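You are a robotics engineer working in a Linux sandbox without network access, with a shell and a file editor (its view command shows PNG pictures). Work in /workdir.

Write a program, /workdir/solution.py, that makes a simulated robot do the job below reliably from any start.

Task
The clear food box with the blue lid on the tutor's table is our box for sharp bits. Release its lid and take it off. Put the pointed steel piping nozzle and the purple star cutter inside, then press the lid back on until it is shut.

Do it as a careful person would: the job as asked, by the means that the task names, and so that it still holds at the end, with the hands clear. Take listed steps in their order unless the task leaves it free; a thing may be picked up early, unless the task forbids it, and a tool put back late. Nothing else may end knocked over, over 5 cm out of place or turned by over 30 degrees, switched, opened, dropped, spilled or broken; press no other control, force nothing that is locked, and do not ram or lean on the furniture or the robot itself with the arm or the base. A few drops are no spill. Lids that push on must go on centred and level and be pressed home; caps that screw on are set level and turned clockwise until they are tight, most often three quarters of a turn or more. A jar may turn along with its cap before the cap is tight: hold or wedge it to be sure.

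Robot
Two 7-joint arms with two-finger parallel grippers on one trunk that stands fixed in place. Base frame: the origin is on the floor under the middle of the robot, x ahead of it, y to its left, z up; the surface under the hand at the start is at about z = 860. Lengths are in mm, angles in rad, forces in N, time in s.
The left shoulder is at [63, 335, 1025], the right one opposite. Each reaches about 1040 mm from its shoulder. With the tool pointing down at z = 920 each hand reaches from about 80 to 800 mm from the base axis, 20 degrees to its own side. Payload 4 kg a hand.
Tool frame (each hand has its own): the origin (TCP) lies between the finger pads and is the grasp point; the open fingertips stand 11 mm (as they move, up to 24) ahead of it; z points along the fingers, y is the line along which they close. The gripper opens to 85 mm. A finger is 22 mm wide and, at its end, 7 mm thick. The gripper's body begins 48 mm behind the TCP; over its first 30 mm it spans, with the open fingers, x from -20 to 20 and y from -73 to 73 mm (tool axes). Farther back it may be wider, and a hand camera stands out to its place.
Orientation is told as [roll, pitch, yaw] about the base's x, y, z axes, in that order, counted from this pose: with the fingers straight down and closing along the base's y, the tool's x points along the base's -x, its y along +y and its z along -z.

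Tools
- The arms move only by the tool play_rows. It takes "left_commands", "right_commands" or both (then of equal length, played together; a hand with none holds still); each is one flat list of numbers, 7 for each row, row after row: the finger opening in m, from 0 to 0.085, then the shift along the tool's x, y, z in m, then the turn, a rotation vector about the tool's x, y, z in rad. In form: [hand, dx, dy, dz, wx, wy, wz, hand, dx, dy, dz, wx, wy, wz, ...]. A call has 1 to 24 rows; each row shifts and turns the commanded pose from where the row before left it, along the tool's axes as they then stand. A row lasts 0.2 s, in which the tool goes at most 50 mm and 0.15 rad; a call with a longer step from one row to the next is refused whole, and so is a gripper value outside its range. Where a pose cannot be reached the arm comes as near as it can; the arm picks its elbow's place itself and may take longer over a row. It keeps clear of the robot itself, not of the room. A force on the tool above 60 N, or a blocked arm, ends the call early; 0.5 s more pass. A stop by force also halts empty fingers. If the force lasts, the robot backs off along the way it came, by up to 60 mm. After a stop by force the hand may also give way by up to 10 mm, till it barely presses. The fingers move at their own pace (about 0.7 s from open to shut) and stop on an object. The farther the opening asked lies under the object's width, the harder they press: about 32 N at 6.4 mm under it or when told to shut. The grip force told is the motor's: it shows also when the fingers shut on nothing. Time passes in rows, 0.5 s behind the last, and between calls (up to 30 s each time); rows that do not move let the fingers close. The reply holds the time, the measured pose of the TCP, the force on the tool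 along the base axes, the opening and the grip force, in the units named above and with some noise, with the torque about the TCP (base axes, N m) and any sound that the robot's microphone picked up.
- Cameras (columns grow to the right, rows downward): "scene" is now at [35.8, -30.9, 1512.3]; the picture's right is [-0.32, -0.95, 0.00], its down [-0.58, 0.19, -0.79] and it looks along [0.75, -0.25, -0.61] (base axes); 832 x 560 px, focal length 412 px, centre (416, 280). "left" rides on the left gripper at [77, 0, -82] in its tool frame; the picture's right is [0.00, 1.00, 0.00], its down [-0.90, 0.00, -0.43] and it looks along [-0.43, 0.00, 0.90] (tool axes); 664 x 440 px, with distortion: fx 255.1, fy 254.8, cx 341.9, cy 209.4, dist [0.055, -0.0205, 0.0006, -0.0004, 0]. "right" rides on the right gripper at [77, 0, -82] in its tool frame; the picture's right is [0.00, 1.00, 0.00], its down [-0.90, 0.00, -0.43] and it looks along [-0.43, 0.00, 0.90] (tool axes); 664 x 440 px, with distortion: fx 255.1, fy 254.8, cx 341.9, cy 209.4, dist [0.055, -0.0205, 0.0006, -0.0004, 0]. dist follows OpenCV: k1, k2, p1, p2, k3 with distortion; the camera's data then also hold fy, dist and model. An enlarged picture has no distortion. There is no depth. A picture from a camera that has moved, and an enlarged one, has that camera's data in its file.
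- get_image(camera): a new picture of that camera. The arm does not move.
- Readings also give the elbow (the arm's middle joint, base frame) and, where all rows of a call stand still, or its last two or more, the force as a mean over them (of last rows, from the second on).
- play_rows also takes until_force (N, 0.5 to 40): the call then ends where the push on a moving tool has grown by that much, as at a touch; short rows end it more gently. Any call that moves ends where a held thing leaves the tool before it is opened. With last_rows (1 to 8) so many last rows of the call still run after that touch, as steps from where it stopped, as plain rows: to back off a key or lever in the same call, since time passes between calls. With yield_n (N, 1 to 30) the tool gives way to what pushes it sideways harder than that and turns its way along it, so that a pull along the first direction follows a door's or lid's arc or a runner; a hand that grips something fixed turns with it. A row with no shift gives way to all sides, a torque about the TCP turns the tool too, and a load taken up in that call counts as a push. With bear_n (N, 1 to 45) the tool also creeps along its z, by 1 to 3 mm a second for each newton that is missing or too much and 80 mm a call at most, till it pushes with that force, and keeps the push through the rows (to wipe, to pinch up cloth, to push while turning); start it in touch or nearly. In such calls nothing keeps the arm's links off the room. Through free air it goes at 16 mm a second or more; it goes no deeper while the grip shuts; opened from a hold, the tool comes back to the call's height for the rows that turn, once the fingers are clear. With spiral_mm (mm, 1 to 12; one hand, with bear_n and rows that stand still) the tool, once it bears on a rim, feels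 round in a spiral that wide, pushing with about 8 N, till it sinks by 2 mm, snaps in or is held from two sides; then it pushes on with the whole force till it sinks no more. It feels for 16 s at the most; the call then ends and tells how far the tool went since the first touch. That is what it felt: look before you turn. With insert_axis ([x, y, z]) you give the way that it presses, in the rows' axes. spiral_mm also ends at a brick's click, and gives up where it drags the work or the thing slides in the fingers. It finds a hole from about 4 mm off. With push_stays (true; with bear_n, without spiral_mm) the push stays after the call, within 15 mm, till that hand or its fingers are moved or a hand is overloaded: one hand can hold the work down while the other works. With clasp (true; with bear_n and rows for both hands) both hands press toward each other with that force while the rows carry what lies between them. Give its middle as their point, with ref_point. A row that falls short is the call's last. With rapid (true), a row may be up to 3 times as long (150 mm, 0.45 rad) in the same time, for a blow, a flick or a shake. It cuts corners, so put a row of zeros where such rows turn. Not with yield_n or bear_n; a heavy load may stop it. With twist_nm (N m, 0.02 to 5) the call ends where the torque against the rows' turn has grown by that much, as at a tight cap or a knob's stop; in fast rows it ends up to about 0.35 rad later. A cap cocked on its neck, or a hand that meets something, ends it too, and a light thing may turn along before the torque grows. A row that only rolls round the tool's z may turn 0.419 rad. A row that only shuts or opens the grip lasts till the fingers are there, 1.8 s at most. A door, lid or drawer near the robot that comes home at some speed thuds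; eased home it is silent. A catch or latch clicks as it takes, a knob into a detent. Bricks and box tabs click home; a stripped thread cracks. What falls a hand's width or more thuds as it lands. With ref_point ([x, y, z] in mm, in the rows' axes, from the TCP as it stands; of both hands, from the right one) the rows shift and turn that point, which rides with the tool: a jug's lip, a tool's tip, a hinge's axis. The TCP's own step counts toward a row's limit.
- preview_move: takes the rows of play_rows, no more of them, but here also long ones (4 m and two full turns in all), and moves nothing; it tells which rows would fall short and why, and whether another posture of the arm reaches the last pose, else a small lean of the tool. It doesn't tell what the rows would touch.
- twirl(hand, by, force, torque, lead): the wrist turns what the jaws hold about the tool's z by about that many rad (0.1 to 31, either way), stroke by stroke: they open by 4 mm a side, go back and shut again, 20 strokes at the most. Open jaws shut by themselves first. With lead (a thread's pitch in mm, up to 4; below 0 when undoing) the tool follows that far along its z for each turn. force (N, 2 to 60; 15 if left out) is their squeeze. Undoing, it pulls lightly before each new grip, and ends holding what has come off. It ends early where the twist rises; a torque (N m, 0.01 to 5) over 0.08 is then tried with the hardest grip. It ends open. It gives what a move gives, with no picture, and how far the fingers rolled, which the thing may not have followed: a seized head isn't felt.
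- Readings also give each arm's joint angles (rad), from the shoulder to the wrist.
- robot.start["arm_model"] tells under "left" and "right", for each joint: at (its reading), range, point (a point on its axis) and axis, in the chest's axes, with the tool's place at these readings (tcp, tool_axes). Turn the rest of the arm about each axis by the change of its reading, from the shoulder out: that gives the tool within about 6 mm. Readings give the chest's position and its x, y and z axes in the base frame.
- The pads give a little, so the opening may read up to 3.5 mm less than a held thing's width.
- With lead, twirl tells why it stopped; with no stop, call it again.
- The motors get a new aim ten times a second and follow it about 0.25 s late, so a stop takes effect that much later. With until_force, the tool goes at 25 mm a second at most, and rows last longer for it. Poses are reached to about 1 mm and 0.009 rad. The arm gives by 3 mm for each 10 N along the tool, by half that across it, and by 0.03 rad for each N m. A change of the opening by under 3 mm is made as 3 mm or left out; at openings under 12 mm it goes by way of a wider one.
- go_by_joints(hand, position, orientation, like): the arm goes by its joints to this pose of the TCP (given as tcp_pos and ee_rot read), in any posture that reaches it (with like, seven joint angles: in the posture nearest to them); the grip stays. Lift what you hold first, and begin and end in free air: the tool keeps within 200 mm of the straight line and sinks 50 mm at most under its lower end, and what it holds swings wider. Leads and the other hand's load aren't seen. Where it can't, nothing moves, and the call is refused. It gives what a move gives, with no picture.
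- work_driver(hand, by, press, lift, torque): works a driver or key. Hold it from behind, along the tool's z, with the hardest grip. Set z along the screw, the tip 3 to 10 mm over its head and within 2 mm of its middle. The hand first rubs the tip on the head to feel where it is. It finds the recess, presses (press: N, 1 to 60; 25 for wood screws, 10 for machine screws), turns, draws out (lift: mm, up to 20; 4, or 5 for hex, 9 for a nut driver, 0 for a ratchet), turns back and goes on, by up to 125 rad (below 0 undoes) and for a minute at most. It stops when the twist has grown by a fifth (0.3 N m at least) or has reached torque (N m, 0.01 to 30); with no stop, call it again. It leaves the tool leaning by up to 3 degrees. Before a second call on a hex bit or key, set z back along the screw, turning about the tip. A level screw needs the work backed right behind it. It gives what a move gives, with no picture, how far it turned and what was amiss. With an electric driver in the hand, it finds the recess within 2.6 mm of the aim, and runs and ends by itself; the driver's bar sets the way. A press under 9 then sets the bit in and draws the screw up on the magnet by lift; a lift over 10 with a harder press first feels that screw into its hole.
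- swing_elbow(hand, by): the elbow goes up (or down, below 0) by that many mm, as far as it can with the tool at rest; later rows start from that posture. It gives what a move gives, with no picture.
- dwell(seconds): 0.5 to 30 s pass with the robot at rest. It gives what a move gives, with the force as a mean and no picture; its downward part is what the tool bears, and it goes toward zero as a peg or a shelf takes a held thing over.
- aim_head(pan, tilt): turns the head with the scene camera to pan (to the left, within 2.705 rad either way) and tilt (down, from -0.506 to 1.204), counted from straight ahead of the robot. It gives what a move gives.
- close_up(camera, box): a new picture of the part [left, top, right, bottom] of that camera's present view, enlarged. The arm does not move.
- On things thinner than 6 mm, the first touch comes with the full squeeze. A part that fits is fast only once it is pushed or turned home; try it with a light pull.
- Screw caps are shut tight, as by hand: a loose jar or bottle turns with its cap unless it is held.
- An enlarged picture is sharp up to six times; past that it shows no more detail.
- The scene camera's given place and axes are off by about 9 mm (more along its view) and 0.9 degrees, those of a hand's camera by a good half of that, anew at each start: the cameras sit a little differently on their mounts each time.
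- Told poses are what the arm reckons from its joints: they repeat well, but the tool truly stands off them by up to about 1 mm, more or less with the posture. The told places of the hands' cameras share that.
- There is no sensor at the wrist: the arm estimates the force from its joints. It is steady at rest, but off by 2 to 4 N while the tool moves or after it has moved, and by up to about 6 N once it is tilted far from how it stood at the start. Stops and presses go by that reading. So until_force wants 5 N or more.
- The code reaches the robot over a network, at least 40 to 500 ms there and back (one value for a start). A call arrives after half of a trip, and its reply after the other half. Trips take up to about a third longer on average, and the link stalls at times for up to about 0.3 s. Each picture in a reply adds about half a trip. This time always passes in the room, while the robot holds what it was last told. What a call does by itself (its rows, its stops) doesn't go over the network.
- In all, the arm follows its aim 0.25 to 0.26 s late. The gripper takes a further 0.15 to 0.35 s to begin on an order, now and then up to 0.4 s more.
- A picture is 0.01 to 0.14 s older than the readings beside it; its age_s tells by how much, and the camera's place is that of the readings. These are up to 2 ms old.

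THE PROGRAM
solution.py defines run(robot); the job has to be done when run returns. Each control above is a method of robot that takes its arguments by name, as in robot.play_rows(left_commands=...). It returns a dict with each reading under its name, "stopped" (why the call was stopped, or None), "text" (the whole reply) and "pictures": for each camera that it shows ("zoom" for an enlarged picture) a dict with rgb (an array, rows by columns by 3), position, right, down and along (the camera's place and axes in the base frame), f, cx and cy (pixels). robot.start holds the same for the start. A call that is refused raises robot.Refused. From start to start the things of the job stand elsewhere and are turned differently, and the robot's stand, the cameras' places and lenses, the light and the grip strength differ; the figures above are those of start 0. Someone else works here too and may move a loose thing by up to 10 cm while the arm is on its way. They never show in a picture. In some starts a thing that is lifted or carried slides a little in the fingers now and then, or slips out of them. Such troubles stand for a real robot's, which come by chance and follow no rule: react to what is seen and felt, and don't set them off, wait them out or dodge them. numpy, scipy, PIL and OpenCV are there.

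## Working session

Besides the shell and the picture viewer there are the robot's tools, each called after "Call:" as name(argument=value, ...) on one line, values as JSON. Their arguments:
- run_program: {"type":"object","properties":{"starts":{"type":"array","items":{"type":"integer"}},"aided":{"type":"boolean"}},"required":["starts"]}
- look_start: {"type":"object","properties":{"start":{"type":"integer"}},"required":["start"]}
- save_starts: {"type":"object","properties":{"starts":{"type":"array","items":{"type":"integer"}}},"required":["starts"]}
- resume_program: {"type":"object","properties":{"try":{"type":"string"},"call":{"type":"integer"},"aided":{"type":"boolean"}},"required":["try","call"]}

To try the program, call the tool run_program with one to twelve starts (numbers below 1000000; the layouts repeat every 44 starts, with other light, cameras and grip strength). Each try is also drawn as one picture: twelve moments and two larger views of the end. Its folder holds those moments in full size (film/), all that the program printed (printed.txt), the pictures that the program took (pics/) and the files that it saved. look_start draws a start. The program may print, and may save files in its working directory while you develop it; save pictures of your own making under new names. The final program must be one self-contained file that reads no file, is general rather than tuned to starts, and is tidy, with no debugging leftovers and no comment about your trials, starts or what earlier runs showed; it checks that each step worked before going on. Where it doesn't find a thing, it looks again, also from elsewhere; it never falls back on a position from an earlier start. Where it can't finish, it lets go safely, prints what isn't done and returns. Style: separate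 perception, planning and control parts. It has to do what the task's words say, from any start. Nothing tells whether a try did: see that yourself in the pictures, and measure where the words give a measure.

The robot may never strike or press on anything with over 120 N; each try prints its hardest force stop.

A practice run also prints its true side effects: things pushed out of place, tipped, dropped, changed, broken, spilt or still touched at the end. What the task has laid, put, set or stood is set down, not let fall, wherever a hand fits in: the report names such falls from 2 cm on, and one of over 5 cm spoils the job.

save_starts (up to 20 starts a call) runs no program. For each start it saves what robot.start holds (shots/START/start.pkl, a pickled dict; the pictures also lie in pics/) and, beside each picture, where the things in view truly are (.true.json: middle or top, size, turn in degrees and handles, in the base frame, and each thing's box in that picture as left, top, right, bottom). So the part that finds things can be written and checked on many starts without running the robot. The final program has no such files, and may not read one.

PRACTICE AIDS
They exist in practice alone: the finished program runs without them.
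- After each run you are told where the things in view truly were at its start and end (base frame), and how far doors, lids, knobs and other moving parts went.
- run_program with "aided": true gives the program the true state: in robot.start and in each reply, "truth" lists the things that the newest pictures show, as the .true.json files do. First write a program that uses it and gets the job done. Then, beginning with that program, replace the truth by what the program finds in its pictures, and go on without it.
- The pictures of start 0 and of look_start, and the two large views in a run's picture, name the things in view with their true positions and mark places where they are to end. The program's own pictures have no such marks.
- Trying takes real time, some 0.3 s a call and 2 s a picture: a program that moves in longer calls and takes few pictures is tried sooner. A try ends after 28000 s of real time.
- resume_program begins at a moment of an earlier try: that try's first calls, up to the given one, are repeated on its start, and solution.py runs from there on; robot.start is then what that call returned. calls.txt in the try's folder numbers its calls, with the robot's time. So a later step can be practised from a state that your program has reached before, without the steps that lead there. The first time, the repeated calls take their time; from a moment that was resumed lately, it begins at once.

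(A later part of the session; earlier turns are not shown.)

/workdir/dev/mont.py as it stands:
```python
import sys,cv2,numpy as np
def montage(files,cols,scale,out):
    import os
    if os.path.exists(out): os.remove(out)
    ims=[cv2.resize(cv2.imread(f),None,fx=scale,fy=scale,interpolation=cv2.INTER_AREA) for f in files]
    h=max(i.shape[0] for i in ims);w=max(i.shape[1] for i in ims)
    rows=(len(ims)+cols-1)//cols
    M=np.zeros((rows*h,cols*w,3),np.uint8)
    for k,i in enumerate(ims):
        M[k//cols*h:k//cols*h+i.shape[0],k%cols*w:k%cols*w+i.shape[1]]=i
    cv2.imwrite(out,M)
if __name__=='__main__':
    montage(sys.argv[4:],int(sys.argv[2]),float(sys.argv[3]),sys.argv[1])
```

```bash
cd /workdir && cat src/e_job.py
```

```text
# =====================================================================================
# The job
# =====================================================================================

ATTEMPTS = 30
AHEAD = upright(570, 0, TABLE_Z)  # The search for the table starts here.
DEAD_ENDS = (ValueError, IndexError, cv2.error)  # Raised by a fit or a choice that has nothing to go on.


class Job:
    """Looks at the table, does the step that is due, and repeats that until the box is shut."""

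    def __init__(self, robot):
        self.body = Body(robot)
        self.scene = Scene(table=AHEAD)
        self.eyes = Eyes(self.body, self.scene)
        self.tracker = Tracker(self.body, self.eyes, self.scene)
        self.planner = Planner(robot.start, self.body.posture)
        self.begun = []

    def undone(self):
        """What is still to do, in words."""
        steps = [f'the {name} is not in the box' for name in SHARP_BITS if name not in self.scene.boxed]
        return steps + ['the lid is not shut'] * (not self.tracker.lid_shut)

    def work(self):
        for attempt in range(ATTEMPTS):
            self.begun = []
            try:
                self.stow()
                if self.tracker.unmeasured:
                    self.measure_cameras(OUTLOOKS[attempt % len(OUTLOOKS)])
                self.survey()
                if not self.undone():
                    return
                self.next_step()
            except (Trouble, *DEAD_ENDS) as trouble:
                print(f'Trouble: {trouble}.')
                self.planner.shunned += self.begun[-1:]
                self.let_go()

    def next_step(self):
        """Do what is due, going by how things now stand."""
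        scene = self.scene
        loose = [name for name in SHARP_BITS if name not in scene.boxed]
        if self.tracker.lid_shut or loose and lid_is_seated(scene.lid):
            self.open_box()
        elif over_box(scene, scene.lid) and not loose:
            self.press_lid()
        elif not lid_is_parked(scene) or any(lid_covers(scene, name) for name in loose):
            self.park_lid()
        elif loose:
            self.put_in(loose[0])
        else:
            self.put_lid_on()

    # ---------------------------------------------------------------------------------
    # Getting about

    def travel(self, hand, goal, other_arm=None):
        """Bring the empty hand to a posture."""
        stops = self.planner.way(hand, goal, self.body.openings[hand], self.scene, other_arm)
        if stops is None:
            raise Trouble(f'there is no free way for the {hand} arm')
        for stop in stops:
            now = self.body.posture(hand)
            for posture in np.linspace(now, stop, int(np.abs(stop - now)[:6].max() / 1.2) + 2)[1:]:
                self.body.swing(hand, self.planner.arms[hand].forward(posture[None])[0][0], posture)

    def stow(self, hands=HANDS, other_arm=None):
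        """Take the arms out to the sides, clear of the table and of the head's view."""
        for hand in hands:
            if np.abs(self.body.posture(hand) - STOWED).max() > 0.15:
                self.travel(hand, STOWED, other_arm)

    def stow_beside(self, hand):
        """Take the other arm away from a hand that stays where it is."""
        self.stow([other_hand(hand)], self.planner.arm_balls(hand, self.body.posture(hand)))

    def begin(self, plan, other_arm=None):
        """Go to the first pose of a plan, with the other arm out of the way unless it is at work."""
        if plan is None:
            raise Trouble('no hand has a free route')
        self.begun.append(plan.poses[0])
        if other_arm is None:
            self.stow([other_hand(plan.hand)])
        self.body.jaws(plan.hand, plan.opening)
        self.travel(plan.hand, plan.postures[0], other_arm)
        return plan

    def approach(self, name, make_plan, leeways=(10,), other_arm=None):
        """Go to a thing and look at it. Returns the plan, set right by what the hand's camera sees.

        Each look, the second from close by, has to agree with the one before within its leeway:
        the thing may be on the move. Looks that keep disagreeing a little are given more slack.
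        """
        for slack in (1, 1, 2, 3):
            planned, tipped = getattr(self.scene, name), self.scene.tipped
            plan = self.begin(make_plan(), other_arm)
            poses, self.tracker.icing_rays = plan.poses.copy(), []
            for look, leeway in enumerate(leeways):
                expected = getattr(self.scene, name)
                if look:
                    self.body.move(plan.hand, poses[look], STEADY)
                if not self.tracker.locate(name, self.eyes.look(plan.hand)):
                    raise Trouble(f'the {plan.hand} hand does not see the {name}')
                distance, angle = apart(expected, getattr(self.scene, name))
                if distance > slack * leeway or angle > 0.2 or tipped != self.scene.tipped:
                    self.body.move(plan.hand, plan.poses[0])
                    break
                poses[:4] = getattr(self.scene, name) @ inverse(planned) @ plan.poses[:4]
            else:
                return replace(plan, poses=poses)
        raise Trouble(f'the {name} does not stay in its place')

    def draw_back(self, plan):
        """Leave a thing the way the hand came to it."""
        for tool, pace in zip(plan.poses[1::-1], (SLOW, STEADY)):
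            self.body.move(plan.hand, shift(*plan.slide) @ tool, pace)

    def let_go(self):
        """Set down whatever is held, and draw the hands back from the table."""
        hanging = [hand for hand in HANDS if self.tracker.lid_has_swung(hand)]
        steps = [(self.free_hand, hand) for hand in sorted(HANDS, key=self.body.gap) if hand not in hanging]
        steps += [(step, hand) for hand in hanging for step in (self.lay_hanging_lid_down, self.free_hand)]
        for step, hand in steps:
            try:
                step(hand)
            except (Trouble, *DEAD_ENDS) as trouble:
                print(f'Trouble while letting go: {trouble}.')

    def free_hand(self, hand):
        """Lower what a hand holds until it touches, open the fingers and draw back."""
        body = self.body
        if body.holds(hand):
            body.feel(hand, raised(body.tool(hand), -220), SLOW)
            body.jaws(hand, min(body.gap(hand) + 8, WIDE_OPEN))
        if body.tool(hand)[2, 3] < TABLE_Z + 110:
            body.move(hand, body.tool(hand) @ shift(z=-65), SLOW)
            body.move(hand, raised(body.tool(hand), 30), STEADY)

    # ---------------------------------------------------------------------------------
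    # Looking

    def look_for_table(self):
        for pan in (0, 0.2, -0.2):
            self.body.call('aim_head', pan=pan, tilt=0.88)
            table = find_table(self.eyes.look('scene'), self.scene.table)
            if table is not None:
                self.scene.table = table
                return
        raise Trouble('the table is not seen')

    def measure_cameras(self, outlook):
        """Find out how each camera sits on its mount, with the shut lid as the mark."""
        self.look_for_table()
        self.survey(('lid',))
        for hand in HANDS:
            if hand in self.tracker.unmeasured:
                self.tracker.measure_hand_camera(hand, self.sight_lid_all_round(hand, outlook))
        self.stow()
        self.tracker.measure_head_camera(self.eyes.lid(self.eyes.look('scene'), LID_SHUT_Z, ANYHOW))
        self.look_for_table()

    def sight_lid_all_round(self, hand, outlook):
        """Look at the shut lid from far and near, with the hand rolled either way."""
        stances = [(150, -1.1), (150, 1.1), (75, 1.1), (75, -1.1)]
        plan = self.planner.views(self.scene, self.scene.lid[:3, 3] + 10 * UP, stances, [hand], outlook)
        sightings = []
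        for tool in self.begin(plan).poses[:len(stances)]:
            self.body.move(hand, tool)
            sightings.append(self.eyes.lid(self.eyes.look(hand), LID_SHUT_Z, ANYHOW))
        return sightings

    def survey(self, names=('lid', 'box', *SHARP_BITS)):
        """Look from the head for everything that matters; what is not seen, the hands look for."""
        scene, view = self.scene, self.eyes.look('scene')
        self.tracker.locate_bystanders(view)
        missing = []
        for name in names:
            covered = name == 'box' and (self.tracker.lid_shut or not lid_is_parked(scene))
            if not (covered or name in scene.boxed or self.tracker.locate(name, view)):
                missing.append(name)
        for name in missing:
            if not lid_covers(scene, name):
                self.search(name)

    def search(self, name):
        """Look for a thing with the hands' cameras: where it was last seen, then all over the table."""
        last = getattr(self.scene, name)
        places = apply(self.scene.table, cuboid([200, 40, -120], [0, 280, -280], [0]))
        looks = [(last[:3, 3], outlook) for outlook in OUTLOOKS[:2] if last is not None]
        looks += [(place, outlook) for outlook in OUTLOOKS[:2] for place in places]
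        if not any(self.look_for(name, place, 190, HANDS, outlook) for place, outlook in looks):
            raise Trouble(f'the {name} is not to be found')

    def look_for(self, name, place, distance, hands, outlook):
        """Point a hand's camera at a place. Returns whether it sees the thing."""
        plan = self.planner.views(self.scene, place, [(distance, 0)], hands, outlook)
        return plan is not None and self.tracker.locate(name, self.eyes.look(self.begin(plan).hand))

    # ---------------------------------------------------------------------------------
    # The lid

    def open_box(self):
        """One hand holds the box down while the other lifts the lid's edge until it lets go."""
        body, planner, scene = self.body, self.planner, self.scene
        if planner.opening(scene) is None:
            if self.tracker.lid_shut:
                self.make_room()
            else:
                self.park_lid()
            return
        hold = self.approach('lid', lambda: (planner.opening(scene) or [None])[0], (10, 6))
        holder, lifter = hold.hand, other_hand(hold.hand)
        self.hold_box(hold)
        width, holding_arm = body.gap(holder), planner.arm_balls(holder, body.posture(holder))

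        pinch = self.approach('lid', lambda: planner.pinch(scene, lifter, holding_arm), other_arm=holding_arm)
        self.pinch_lid(pinch)
        lid = self.pop_lid(lifter, pinch.grip)
        if abs(body.gap(holder) - width) > 3:
            raise Trouble('the box has slipped from the hand that holds it')

        # The lid would jam on a box that cannot give way while it is unhooked.
        body.jaws(holder, WIDE_OPEN)
        lifted = self.unhook_lid(lifter, lid, pinch.grip)
        try:
            body.jaws(holder, width - 5)
            if body.gap(holder) < width - 3 or body.feel(lifter, lifted, SLOW, 10.0):
                raise Trouble('the lid has not come off')
        finally:
            body.jaws(holder, WIDE_OPEN)
        self.draw_back(hold)
        self.lay_lid_down(lifter, pinch.grip)

    def hold_box(self, plan):
        self.body.move(plan.hand, plan.poses[1], STEADY, exactly=True)
        self.body.move(plan.hand, plan.poses[2], SLOW)
        self.body.grip(plan.hand, 76, 6)

    def pinch_lid(self, plan):
        """Pinch the edge of the lid on the box; deeper in if the lower finger misses the skirt."""
        body, hand, inwards = self.body, plan.hand, (plan.poses[2] @ inverse(plan.grip))[:3, 1]
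        for deeper in (1, 4):
            beside, pinching = shift(*(deeper * inwards)) @ plan.poses[1:3]
            body.move(hand, beside, STEADY, exactly=True)
            body.move(hand, pinching, SLOW)
            body.jaws(hand, 0)
            if abs(body.gap(hand) - 21) < 4:
                return
            body.jaws(hand, 40)
        raise Trouble('the fingers miss the edge of the lid')

    def pop_lid(self, hand, grip):
        """Pull the pinched edge up little by little until the lid pops. Returns where it rests."""
        body = self.body
        shut = body.tool(hand) @ inverse(grip)
        for _ in range(6):
            if self.tracker.lid_shut:
                body.move(hand, raised(body.tool(hand), 2.5), CREEPING)
        if self.tracker.lid_shut:
            raise Trouble('the lid has not let go')
        return raised(shut, LID_RESTING_Z - LID_SHUT_Z)

    def unhook_lid(self, hand, lid, grip):
        """Tip the pinched lid and draw it back from the rim. Returns the pose to lift it to."""
        tipped, drawn_back, lifted = unhooking(lid) @ grip
        self.body.move(hand, tipped, SLOW)
        self.body.move(hand, drawn_back, SLOW)
        return lifted

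    def make_room(self):
        """Set aside a sharp bit that is in the way of the hands that open the box."""
        for names in (['nozzle'], ['star'], SHARP_BITS):
            plans = self.planner.opening(replace(self.scene, **dict.fromkeys(names)))
            if plans:
                hands = np.vstack([swept(plan.poses[None], hand_balls(WIDE_OPEN))[0][0] for plan in plans])
                self.set_aside(min(names, key=lambda name: apart(getattr(self.scene, name), self.scene.box)[0]),
                               keep_free=hands)
                return
        self.slide(self.planner.opening)

    def poise_over_lid(self, plan):
        self.body.jaws(plan.hand, 0)
        self.body.move(plan.hand, plan.poses[1], STEADY)

    def touch_lid(self, plan):
        self.poise_over_lid(plan)
        if not self.body.feel(plan.hand, raised(plan.poses[2], -12)):
            raise Trouble('the fingertips do not feel the lid')

    def slide(self, route):
        """Slide the lid or the box over the table, so that a route that is wanted becomes possible."""
        body, scene, closed = self.body, self.scene, over_box(self.scene, self.scene.lid)
        name = 'lid' if not closed and self.planner.slide(scene, 'lid', route) else 'box'
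        plan = self.approach('lid' if closed else name, lambda: self.planner.slide(scene, name, route))
        if name == 'lid':
            self.touch_lid(plan)
            body.drag(plan.hand, plan.slide)
        else:
            self.hold_box(plan)
            body.move(plan.hand, raised(shift(*plan.slide) @ plan.poses[2], 1), SLOW)
            body.jaws(plan.hand, WIDE_OPEN)
        scene.slide(name, plan.slide)
        self.draw_back(plan)

    def prepare_route(self, name):
        """No route takes a thing to the box: lay it down in a better place, or slide the lid or the box."""
        planner = self.planner
        if not planner.halfway(self.scene, name):
            self.slide(lambda scene: planner.to_box(scene, name) or planner.halfway(scene, name))
        elif name == 'lid':
            self.park_lid(near=self.scene.box)
        else:
            self.set_aside(name, near=self.scene.box)

    def take_lid(self, make_plan):
        """Slide one finger under the loose lid's skirt, pinch the edge and lift it."""
        body, parked = self.body, lid_is_parked(self.scene)
        plan = self.approach('lid', make_plan, (10,) if parked else (15, 10))
        hand, under = plan.hand, under_skirt(self.scene.lid, plan.poses[2])
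        beside = plan.poses[1] @ inverse(plan.poses[2]) @ under
        body.move(hand, raised(beside, 2), STEADY, exactly=True)
        body.move(hand, raised(beside, -2), CREEPING)
        body.move(hand, under, CREEPING)
        body.grip(hand, 21, 4)
        lifted = raised(body.tool(hand), 12)
        if not lid_is_parked(self.scene):
            lifted = self.unhook_lid(hand, body.tool(hand) @ inverse(plan.grip), plan.grip)
        body.move(hand, lifted, SLOW)
        return plan

    def park_lid(self, **wishes):
        """Bring the loose lid to a free place on the table."""
        parking = partial(self.planner.aside, name='lid', **wishes)
        if lid_leans(self.scene):
            self.slide(lid_is_parked)
        elif parking(self.scene) is None:
            self.slide(parking)
        else:
            plan = self.take_lid(lambda: parking(self.scene))
            self.lay_lid_down(plan.hand, plan.grip, **wishes)

    def route_from_here(self, route, name, hand, held):
        """A route for a thing as it sits in the fingers, or None."""
        setattr(self.scene, name, self.body.tool(hand) @ inverse(held))
        return route(self.scene, name, [hand], held)

    def lay_lid_down(self, hand, grip, **wishes):
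        """Set the lid down level, unless it hangs too far for that."""
        self.stow_beside(hand)
        parking = partial(self.planner.aside, **wishes)
        plan = self.route_from_here(parking, 'lid', hand, self.tracker.lid_in_hand(hand, grip))
        if plan is None:
            self.lay_hanging_lid_down(hand)
        else:
            self.carry(plan)
            self.release_lid(hand, plan.poses[5], plan.spot)

    def lay_hanging_lid_down(self, hand):
        """Carry a lid that hangs from the fingers high over everything, and set it down far edge first."""
        self.stow_beside(hand)
        clear = self.body.tool(hand) @ shift(z=-15)
        self.body.trace(hand, [clear, raised(clear, 30)], SLOW)
        plan = self.route_from_here(self.planner.aside, 'lid', hand, pinch_pose(roll_of(clear)))
        if plan is None:
            raise Trouble('there is no free route for the lid')
        plan.poses[3:5] = raised(plan.poses[3:5], 70)
        self.carry(plan)
        self.release_lid(hand, plan.poses[5], plan.spot)

    def release_lid(self, hand, down, spot):
        """Lower the lid until it touches the table, with the tool at about down, and let go of it."""
        body = self.body
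        if not body.feel(hand, raised(down, 12), SLOW, 8.0):
            body.feel(hand, raised(down, -1))
        if self.tracker.lid_has_swung(hand) or body.tool(hand)[2, 3] > down[2, 3] + 8:
            self.shed_lid(hand, spot)
        else:
            body.jaws(hand, LID_JAWS, step_of(lid_jaws_shift(body.tool(hand), LID_JAWS)))
            self.leave_lid(hand, spot)

    def shed_lid(self, hand, spot):
        """Let a lid that stands on its far edge sink to the table and slide off the lower finger."""
        body = self.body
        self.scene.lid = spot
        body.jaws(hand, SHEDDING_JAWS, step_of(lid_jaws_shift(body.tool(hand), SHEDDING_JAWS)))
        for tool in shedding(body.tool(hand)):
            body.feel(hand, tool, SLOW, 10.0)
        body.move(hand, body.tool(hand) @ shift(z=-75), STEADY)

    def leave_lid(self, hand, spot):
        """Draw the lower finger out from under the lid's skirt."""
        self.scene.lid = spot
        self.body.move(hand, spot @ shift(y=-20, z=1) @ inverse(spot) @ self.body.tool(hand), 2 * CREEPING)
        self.body.move(hand, self.body.tool(hand) @ shift(z=-75), STEADY)

    def put_lid_on(self):
        """Take a close look at the rim, then fetch the lid and set it on."""
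        scene, closing = self.scene, partial(self.planner.to_box, self.scene, 'lid')
        plan = closing()
        if plan is None:
            self.prepare_route('lid')
            return
        rim = scene.box[:3, 3] + RIM_Z * UP
        if not any(self.look_for('box', rim, 100, [hand], outlook)
                   for hand in (plan.hand, other_hand(plan.hand)) for outlook in OUTLOOKS):
            raise Trouble('the open box is not seen')
        plan = self.take_lid(lambda: closing([plan.hand]) or closing())
        held = self.tracker.lid_in_hand(plan.hand, plan.grip)
        if apart(held, plan.grip)[1] > 0.12:
            self.release_lid(plan.hand, raised(self.body.tool(plan.hand), -12), scene.lid)
            raise Trouble('the lid has slid in the fingers')
        brought = self.bring_lid(plan.hand, held)
        if not (brought and self.hook_lid(brought)):
            self.lay_lid_down(plan.hand, plan.grip)
            raise Trouble('the lid has not gone onto the box')

    def bring_lid(self, hand, held):
        """Carry the lid over the box, by a new route whenever it slides in the fingers.

        Returns the last plan with the grip as it now is, or None if there is no route.
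        """
        for _ in range(3):
            plan = self.route_from_here(self.planner.to_box, 'lid', hand, held)
            if plan is None:
                break
            self.carry(plan)
            held = self.tracker.lid_in_hand(hand, held)
            if apart(held, plan.grip)[1] < 0.06:
                return replace(plan, grip=held)
        return None

    def hook_lid(self, plan):
        """Lower the lid's near edge in front of the rim and seat it. Returns whether it went down."""
        body, hand, held, seat = self.body, plan.hand, plan.grip, plan.spot
        for side in (1, -1, 1):
            (over, beside, nudging), seat = lining_up(seat, side)
            hooked = hooking(seat)[-1]
            body.move(hand, over @ held, SLOW, exactly=True)
            body.feel(hand, beside @ held)
            body.move(hand, nudging @ held, CREEPING)
            body.feel(hand, hooked @ held)
            held = self.tracker.lid_in_hand(hand, held)
            if held_up(body.tool(hand) @ inverse(held), hooked) < 3:
                return self.seat_lid(hand, seat, held)
            body.move(hand, raised(body.tool(hand), 20), SLOW)
        return False

    def seat_lid(self, hand, seat, held):
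        """Lower the hooked lid's far edge, once more if it catches on the rim. Returns whether it is down."""
        body, pushed = self.body, np.zeros(3)
        for _ in range(2):
            stages = seating(shift(*pushed) @ seat)
            body.trace(hand, stages @ held, CREEPING)
            held = self.tracker.lid_in_hand(hand, held)
            lid = body.tool(hand) @ inverse(held)
            self.scene.place_box(lid)
            if held_up(lid, stages[-1]) < 3:
                self.settle_lid(hand, levelled(lid, LID_RESTING_Z), held, pushed)
                return True
            if held_up(lid, stages[-1]) > 7.5:
                break
            pushed = (stages[-1] - seat)[:3, 3] * [1, 1, 0]
        body.move(hand, self.unhook_lid(hand, lid, held), SLOW)
        return False

    def settle_lid(self, hand, seat, held, pushed):
        """Draw the box back by the lid as far as a second try has pushed it, and let go."""
        body, seat = self.body, shift(*-pushed) @ seat
        body.move(hand, raised(seat, 1) @ held, 2 * CREEPING)
        body.feel(hand, raised(seat, -0.5) @ held)
        self.scene.place_box(seat)
        body.jaws(hand, LID_JAWS)
        self.leave_lid(hand, levelled(body.tool(hand) @ inverse(held), LID_RESTING_Z))

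    def press_lid(self):
        """Press the seated lid's middle with shut fingers until it snaps home. A lid that does not comes off."""
        body, scene = self.body, self.scene
        plan = self.approach('lid', lambda: self.planner.press(scene))
        if lid_is_seated(scene.lid):
            self.poise_over_lid(plan)
            body.press(plan.hand, 34.0)
            self.draw_back(plan)
            if self.tracker.lid_shut:
                return
            body.jaws(plan.hand, WIDE_OPEN)
            self.tracker.locate('lid', self.eyes.look(plan.hand))
        if lid_is_seated(scene.lid):
            self.open_box()
        else:
            self.park_lid()

    # ---------------------------------------------------------------------------------
    # The sharp bits

    def take(self, name, make_plan):
        """Grip a sharp bit from above. Returns the plan that takes it on."""
        body = self.body
        plan = self.approach(name, make_plan, (10, 4))
        body.move(plan.hand, plan.poses[1], SLOW)
        if body.feel(plan.hand, plan.poses[2], SLOW, 8.0) and apart(body.tool(plan.hand), plan.poses[2])[0] > 4.5:
            raise Trouble(f'the fingers touch something before they are round the {name}')
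        body.grip(plan.hand, grips_for(name, self.scene).width, 6)
        return plan

    def carry(self, plan):
        """Lift what the hand holds and bring it over its spot."""
        for tool in plan.poses[3:5]:
            self.body.move(plan.hand, tool, STEADY)
            if not self.body.holds(plan.hand):
                raise Trouble(f'the {plan.hand} hand lost what it held')

    def set_down(self, name, plan, floor):
        """Lower a thing until it touches, let go of it and draw back. Returns False if it touches too soon."""
        body, hand = self.body, plan.hand
        down = raised(plan.poses[5], TABLE_Z + floor - plan.spot[2, 3])
        body.move(hand, plan.poses[4], SLOW, exactly=True)
        if not body.feel(hand, raised(down, 12), SLOW):
            body.feel(hand, raised(down, -1.5))
        if body.tool(hand)[2, 3] - down[2, 3] > 30:
            body.move(hand, plan.poses[4], SLOW)
            return False
        body.jaws(hand, body.gap(hand) + 6)
        body.move(hand, plan.poses[6], SLOW)
        setattr(self.scene, name, levelled(plan.spot, floor))
        return True

    def set_aside(self, name, **wishes):
        plan = self.take(name, lambda: self.planner.aside(self.scene, name, **wishes))
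        self.carry(plan)
        if not self.set_down(name, plan, 0):
            raise Trouble(f'something is in the way under the {name}')

    def put_in(self, name):
        """Put a sharp bit into the box and see that it is there."""
        scene, planner = self.scene, self.planner
        if over_box(scene, getattr(scene, name), 12):
            self.search(name)
            if over_box(scene, getattr(scene, name)):
                scene.boxed |= {name}
                return
        if planner.to_box(scene, name) is None:
            self.prepare_route(name)
            return
        plan = self.take(name, lambda: planner.to_box(scene, name))
        self.bring_into_box(name, plan)
        self.tracker.check_boxed(name, self.eyes.look(plan.hand))

    def bring_into_box(self, name, plan):
        """Carry a sharp bit over the box and set it down there, by a new route if the box has moved."""
        scene = self.scene
        for _ in range(3):
            planned = scene.box
            self.carry(plan)
            if not self.tracker.locate('box', self.eyes.look(plan.hand)):
                self.tracker.locate('box', self.eyes.look('scene'))
            moved = scene.box @ inverse(planned)
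            set_right = replace(plan, poses=moved @ plan.poses, spot=moved @ plan.spot)
            if apart(planned, scene.box)[0] < 10 and self.set_down(name, set_right, BOX_FLOOR_Z):
                return
            plan = self.route_from_here(self.planner.to_box, name, plan.hand, plan.grip)
            if plan is None:
                raise Trouble(f'there is no free route for the {name}')
        raise Trouble(f'the {name} does not go into the box')


def run(robot):
    job = Job(robot)
    job.work()
    undone = job.undone()
    print('Not done: ' + ', '.join(undone) + '.' if undone else 'Done: both sharp bits are in the shut box.')
```

```bash
cd /workdir && P=runs/085_start7008/pics; ./py dev/mont.py /tmp/m2.png 4 0.6 $P/091_left.png $P/103_scene.png $P/117_left.png $P/125_left.png $P/133_scene.png $P/134_zoom.png $P/146_left.png $P/153_left.png $P/161_scene.png $P/162_zoom.png $P/176_left.png $P/184_left.png $P/195_scene.png $P/196_zoom.png $P/210_left.png $P/217_left.png $P/224_scene.png $P/225_zoom.png $P/257_left.png $P/265_left.png $P/277_scene.png $P/278_zoom.png $P/291_left.png $P/302_scene.png; ls $P | grep png | tail -n +121 | tr '\n' ' '; sed -n 130,330p runs/085_start7008/calls.txt | awk '{printf "%s:%s:%s ", $1,$2,$4}'
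```

```text
349_left.png 350_zoom.png 353_left.png 354_zoom.png 356_left.png 367_scene.png 368_zoom.png 369_zoom.png 370_zoom.png 371_zoom.png 376_left.png 377_zoom.png 380_left.png 381_zoom.png 383_left.png 395_scene.png 396_zoom.png 397_zoom.png 398_zoom.png 399_zoom.png 400_zoom.png 401_zoom.png 405_left.png 406_zoom.png 409_left.png 410_zoom.png 412_left.png 423_scene.png 424_zoom.png 425_zoom.png 426_zoom.png 427_zoom.png 428_zoom.png 433_left.png 434_zoom.png 437_left.png 438_zoom.png 441_left.png 442_zoom.png 449_scene.png 450_zoom.png 451_zoom.png 452_zoom.png 453_zoom.png 454_zoom.png 455_zoom.png 459_left.png 460_zoom.png 463_left.png 464_zoom.png 466_left.png 470_left.png 471_zoom.png 478_left.png 479_zoom.png 485_scene.png 486_zoom.png 487_zoom.png 488_zoom.png 489_zoom.png 490_zoom.png 494_left.png 495_zoom.png 498_left.png 499_zoom.png 502_left.png 503_zoom.png 510_scene.png 511_zoom.png 512_zoom.png 513_zoom.png 514_zoom.png 515_zoom.png 519_left.png 520_zoom.png 523_left.png 524_zoom.png 527_left.png 528_zoom.png 530_left.png 539_right.png 540_zoom.png 545_scene.png 546_zoom.png 547_zoom.png 548_zoom.png 549_zoom.png 550_zoom.png 554_left.png 555_zoom.png 558_left.png 559_zoom.png 562_left.png 563_zoom.png 565_left.png 577_scene.png 578_zoom.png 579_zoom.png 580_zoom.png 581_zoom.png 582_zoom.png 587_left.png 588_zoom.png 591_left.png 592_zoom.png 594_left.png 601_scene.png 602_zoom.png 603_zoom.png 604_zoom.png 605_zoom.png 606_zoom.png 609_left.png 610_zoom.png 613_left.png 614_zoom.png 617_left.png 618_zoom.png 621_left.png 622_zoom.png 624_left.png 625_zoom.png 635_scene.png 636_zoom.png 637_zoom.png 638_zoom.png 639_zoom.png 644_left.png 645_zoom.png 648_left.png 649_zoom.png 651_left.png 658_scene.png 659_zoom.png 660_zoom.png 661_zoom.png 662_zoom.png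 663_zoom.png 666_left.png 667_zoom.png 670_left.png 671_zoom.png 674_left.png 675_zoom.png 677_left.png 682_scene.png 683_zoom.png 684_zoom.png 685_zoom.png 686_zoom.png 687_zoom.png 691_left.png 692_zoom.png 694_left.png 697_left.png 698_zoom.png 704_scene.png 705_zoom.png 706_zoom.png 707_zoom.png 708_zoom.png 709_zoom.png 713_left.png 714_zoom.png 717_left.png 718_zoom.png 721_left.png 722_zoom.png 724_left.png 725_zoom.png 732_scene.png 733_zoom.png 734_zoom.png 735_zoom.png 736_zoom.png 737_zoom.png 740_left.png 741_zoom.png 743_left.png 746_left.png 747_zoom.png 752_scene.png 753_zoom.png 754_zoom.png 755_zoom.png 756_zoom.png 757_zoom.png 760_left.png 761_zoom.png 764_left.png 765_zoom.png 768_left.png 769_zoom.png 771_left.png 777_right.png 783_scene.png 784_zoom.png 785_zoom.png 786_zoom.png 789_left.png 790_zoom.png 793_left.png 794_zoom.png 796_left.png 806_scene.png 807_zoom.png 808_zoom.png 809_zoom.png 810_zoom.png 811_zoom.png 812_zoom.png 813_zoom.png 816_right.png 817_zoom.png 820_right.png 821_zoom.png 823_right.png 824_zoom.png 830_right.png 831_zoom.png 838_right.png 839_zoom.png 840_zoom.png 842_scene.png 843_zoom.png 844_zoom.png 845_zoom.png 849_left.png 850_zoom.png 853_left.png 854_zoom.png 861_left.png 862_zoom.png 868_scene.png 869_zoom.png 870_zoom.png 871_zoom.png 874_left.png 875_zoom.png 878_left.png 879_zoom.png 882_left.png 883_zoom.png 885_left.png 886_zoom.png 896_scene.png 897_zoom.png 898_zoom.png 899_zoom.png 903_left.png 904_zoom.png 910_left.png 911_zoom.png 913_left.png 916_left.png 917_zoom.png 919_left.png 922_left.png 923_zoom.png 130:229.1:play_rows 131:234.4:play_rows 132:235.6:play_rows 133:238.7:go_by_joints 134:241.8:go_by_joints 135:242.0:get_image 136:242.8:close_up 137:243.2:close_up 138:243.5:close_up 139:243.9:close_up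 140:250.5:go_by_joints 141:253.3:go_by_joints 142:253.4:get_image 143:254.1:close_up 144:255.1:play_rows 145:258.0:go_by_joints 146:258.2:get_image 147:258.9:close_up 148:260.9:play_rows 149:261.1:get_image 150:262.5:play_rows 151:263.4:play_rows 152:264.8:play_rows 153:268.3:play_rows 154:269.7:play_rows 155:271.0:play_rows 156:271.2:get_image 157:273.4:play_rows 158:274.3:play_rows 159:277.6:play_rows 160:280.0:play_rows 161:281.6:play_rows 162:283.7:play_rows 163:285.3:play_rows 164:288.2:go_by_joints 165:291.0:go_by_joints 166:291.2:get_image 167:292.0:close_up 168:292.3:close_up 169:292.6:close_up 170:293.0:close_up 171:299.5:go_by_joints 172:302.4:go_by_joints 173:302.6:get_image 174:303.2:close_up 175:304.2:play_rows 176:307.4:go_by_joints 177:307.5:get_image 178:308.1:close_up 179:310.0:play_rows 180:310.1:get_image 181:311.7:play_rows 182:312.6:play_rows 183:313.8:play_rows 184:317.4:play_rows 185:318.8:play_rows 186:320.1:play_rows 187:320.2:get_image 188:322.2:play_rows 189:325.4:play_rows 190:326.7:play_rows 191:329.5:go_by_joints 192:332.2:go_by_joints 193:332.4:get_image 194:333.1:close_up 195:333.5:close_up 196:333.8:close_up 197:334.1:close_up 198:338.9:play_rows 199:343.2:go_by_joints 200:347.6:go_by_joints 201:347.7:get_image 202:348.3:close_up 203:349.3:play_rows 204:352.3:go_by_joints 205:352.4:get_image 206:353.0:close_up 207:356.6:play_rows 208:357.9:play_rows 209:362.1:go_by_joints 210:366.4:go_by_joints 211:366.5:get_image 212:367.3:close_up 213:367.6:close_up 214:367.9:close_up 215:368.3:close_up 216:374.6:go_by_joints 217:377.3:go_by_joints 218:377.5:get_image 219:378.1:close_up 220:379.1:play_rows 221:382.0:go_by_joints 222:382.2:get_image 223:382.8:close_up 224:384.8:play_rows 225:384.9:get_image 226:386.3:play_rows 227:387.2:play_rows 228:388.7:play_rows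 229:392.1:play_rows 230:393.6:play_rows 231:394.9:play_rows 232:395.0:get_image 233:397.1:play_rows 234:398.0:play_rows 235:399.2:play_rows 236:400.5:play_rows 237:402.2:play_rows 238:406.2:play_rows 239:408.3:play_rows 240:410.2:play_rows 241:412.8:go_by_joints 242:415.3:go_by_joints 243:415.4:get_image 244:416.2:close_up 245:416.5:close_up 246:416.9:close_up 247:421.7:play_rows 248:424.6:go_by_joints 249:427.6:go_by_joints 250:427.7:get_image 251:428.3:close_up 252:429.2:play_rows 253:431.7:go_by_joints 254:431.9:get_image 255:432.4:close_up 256:434.2:play_rows 257:434.3:get_image 258:435.6:play_rows 259:436.5:play_rows 260:437.7:play_rows 261:441.2:play_rows 262:442.5:play_rows 263:445.7:play_rows 264:446.9:play_rows 265:449.7:go_by_joints 266:452.4:go_by_joints 267:452.5:get_image 268:453.2:close_up 269:453.6:close_up 270:453.9:close_up 271:454.3:close_up 272:459.2:play_rows 273:463.0:go_by_joints 274:466.7:go_by_joints 275:470.5:go_by_joints 276:470.6:get_image 277:471.2:close_up 278:472.2:play_rows 279:474.9:go_by_joints 280:475.1:get_image 281:475.7:close_up 282:477.7:play_rows 283:477.8:get_image 284:479.2:play_rows 285:480.1:play_rows 286:481.7:play_rows 287:485.1:play_rows 288:486.4:play_rows 289:488.9:play_rows 290:491.6:play_rows 291:492.6:play_rows 292:498.1:play_rows 293:499.4:play_rows 294:502.0:play_rows 295:503.6:play_rows 296:506.0:play_rows 297:508.3:play_rows 298:510.1:play_rows 299:513.6:play_rows 300:514.7:play_rows 301:518.5:go_by_joints 302:522.3:go_by_joints 303:526.1:go_by_joints 304:526.2:get_image 305:527.0:close_up 306:527.3:close_up 307:527.6:close_up 308:528.0:close_up 309:532.7:play_rows 310:535.4:go_by_joints 311:538.4:go_by_joints 312:538.5:get_image 313:539.1:close_up 314:540.1:play_rows 315:542.7:go_by_joints 316:542.9:get_image 317:543.5:close_up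 318:545.3:play_rows 319:545.4:get_image 320:546.8:play_rows 321:547.6:play_rows 322:548.9:play_rows 323:552.3:play_rows 324:553.6:play_rows 325:557.0:play_rows 326:558.3:play_rows 327:561.3:go_by_joints 328:563.9:go_by_joints 329:564.1:get_image 330:564.8:close_up 
```

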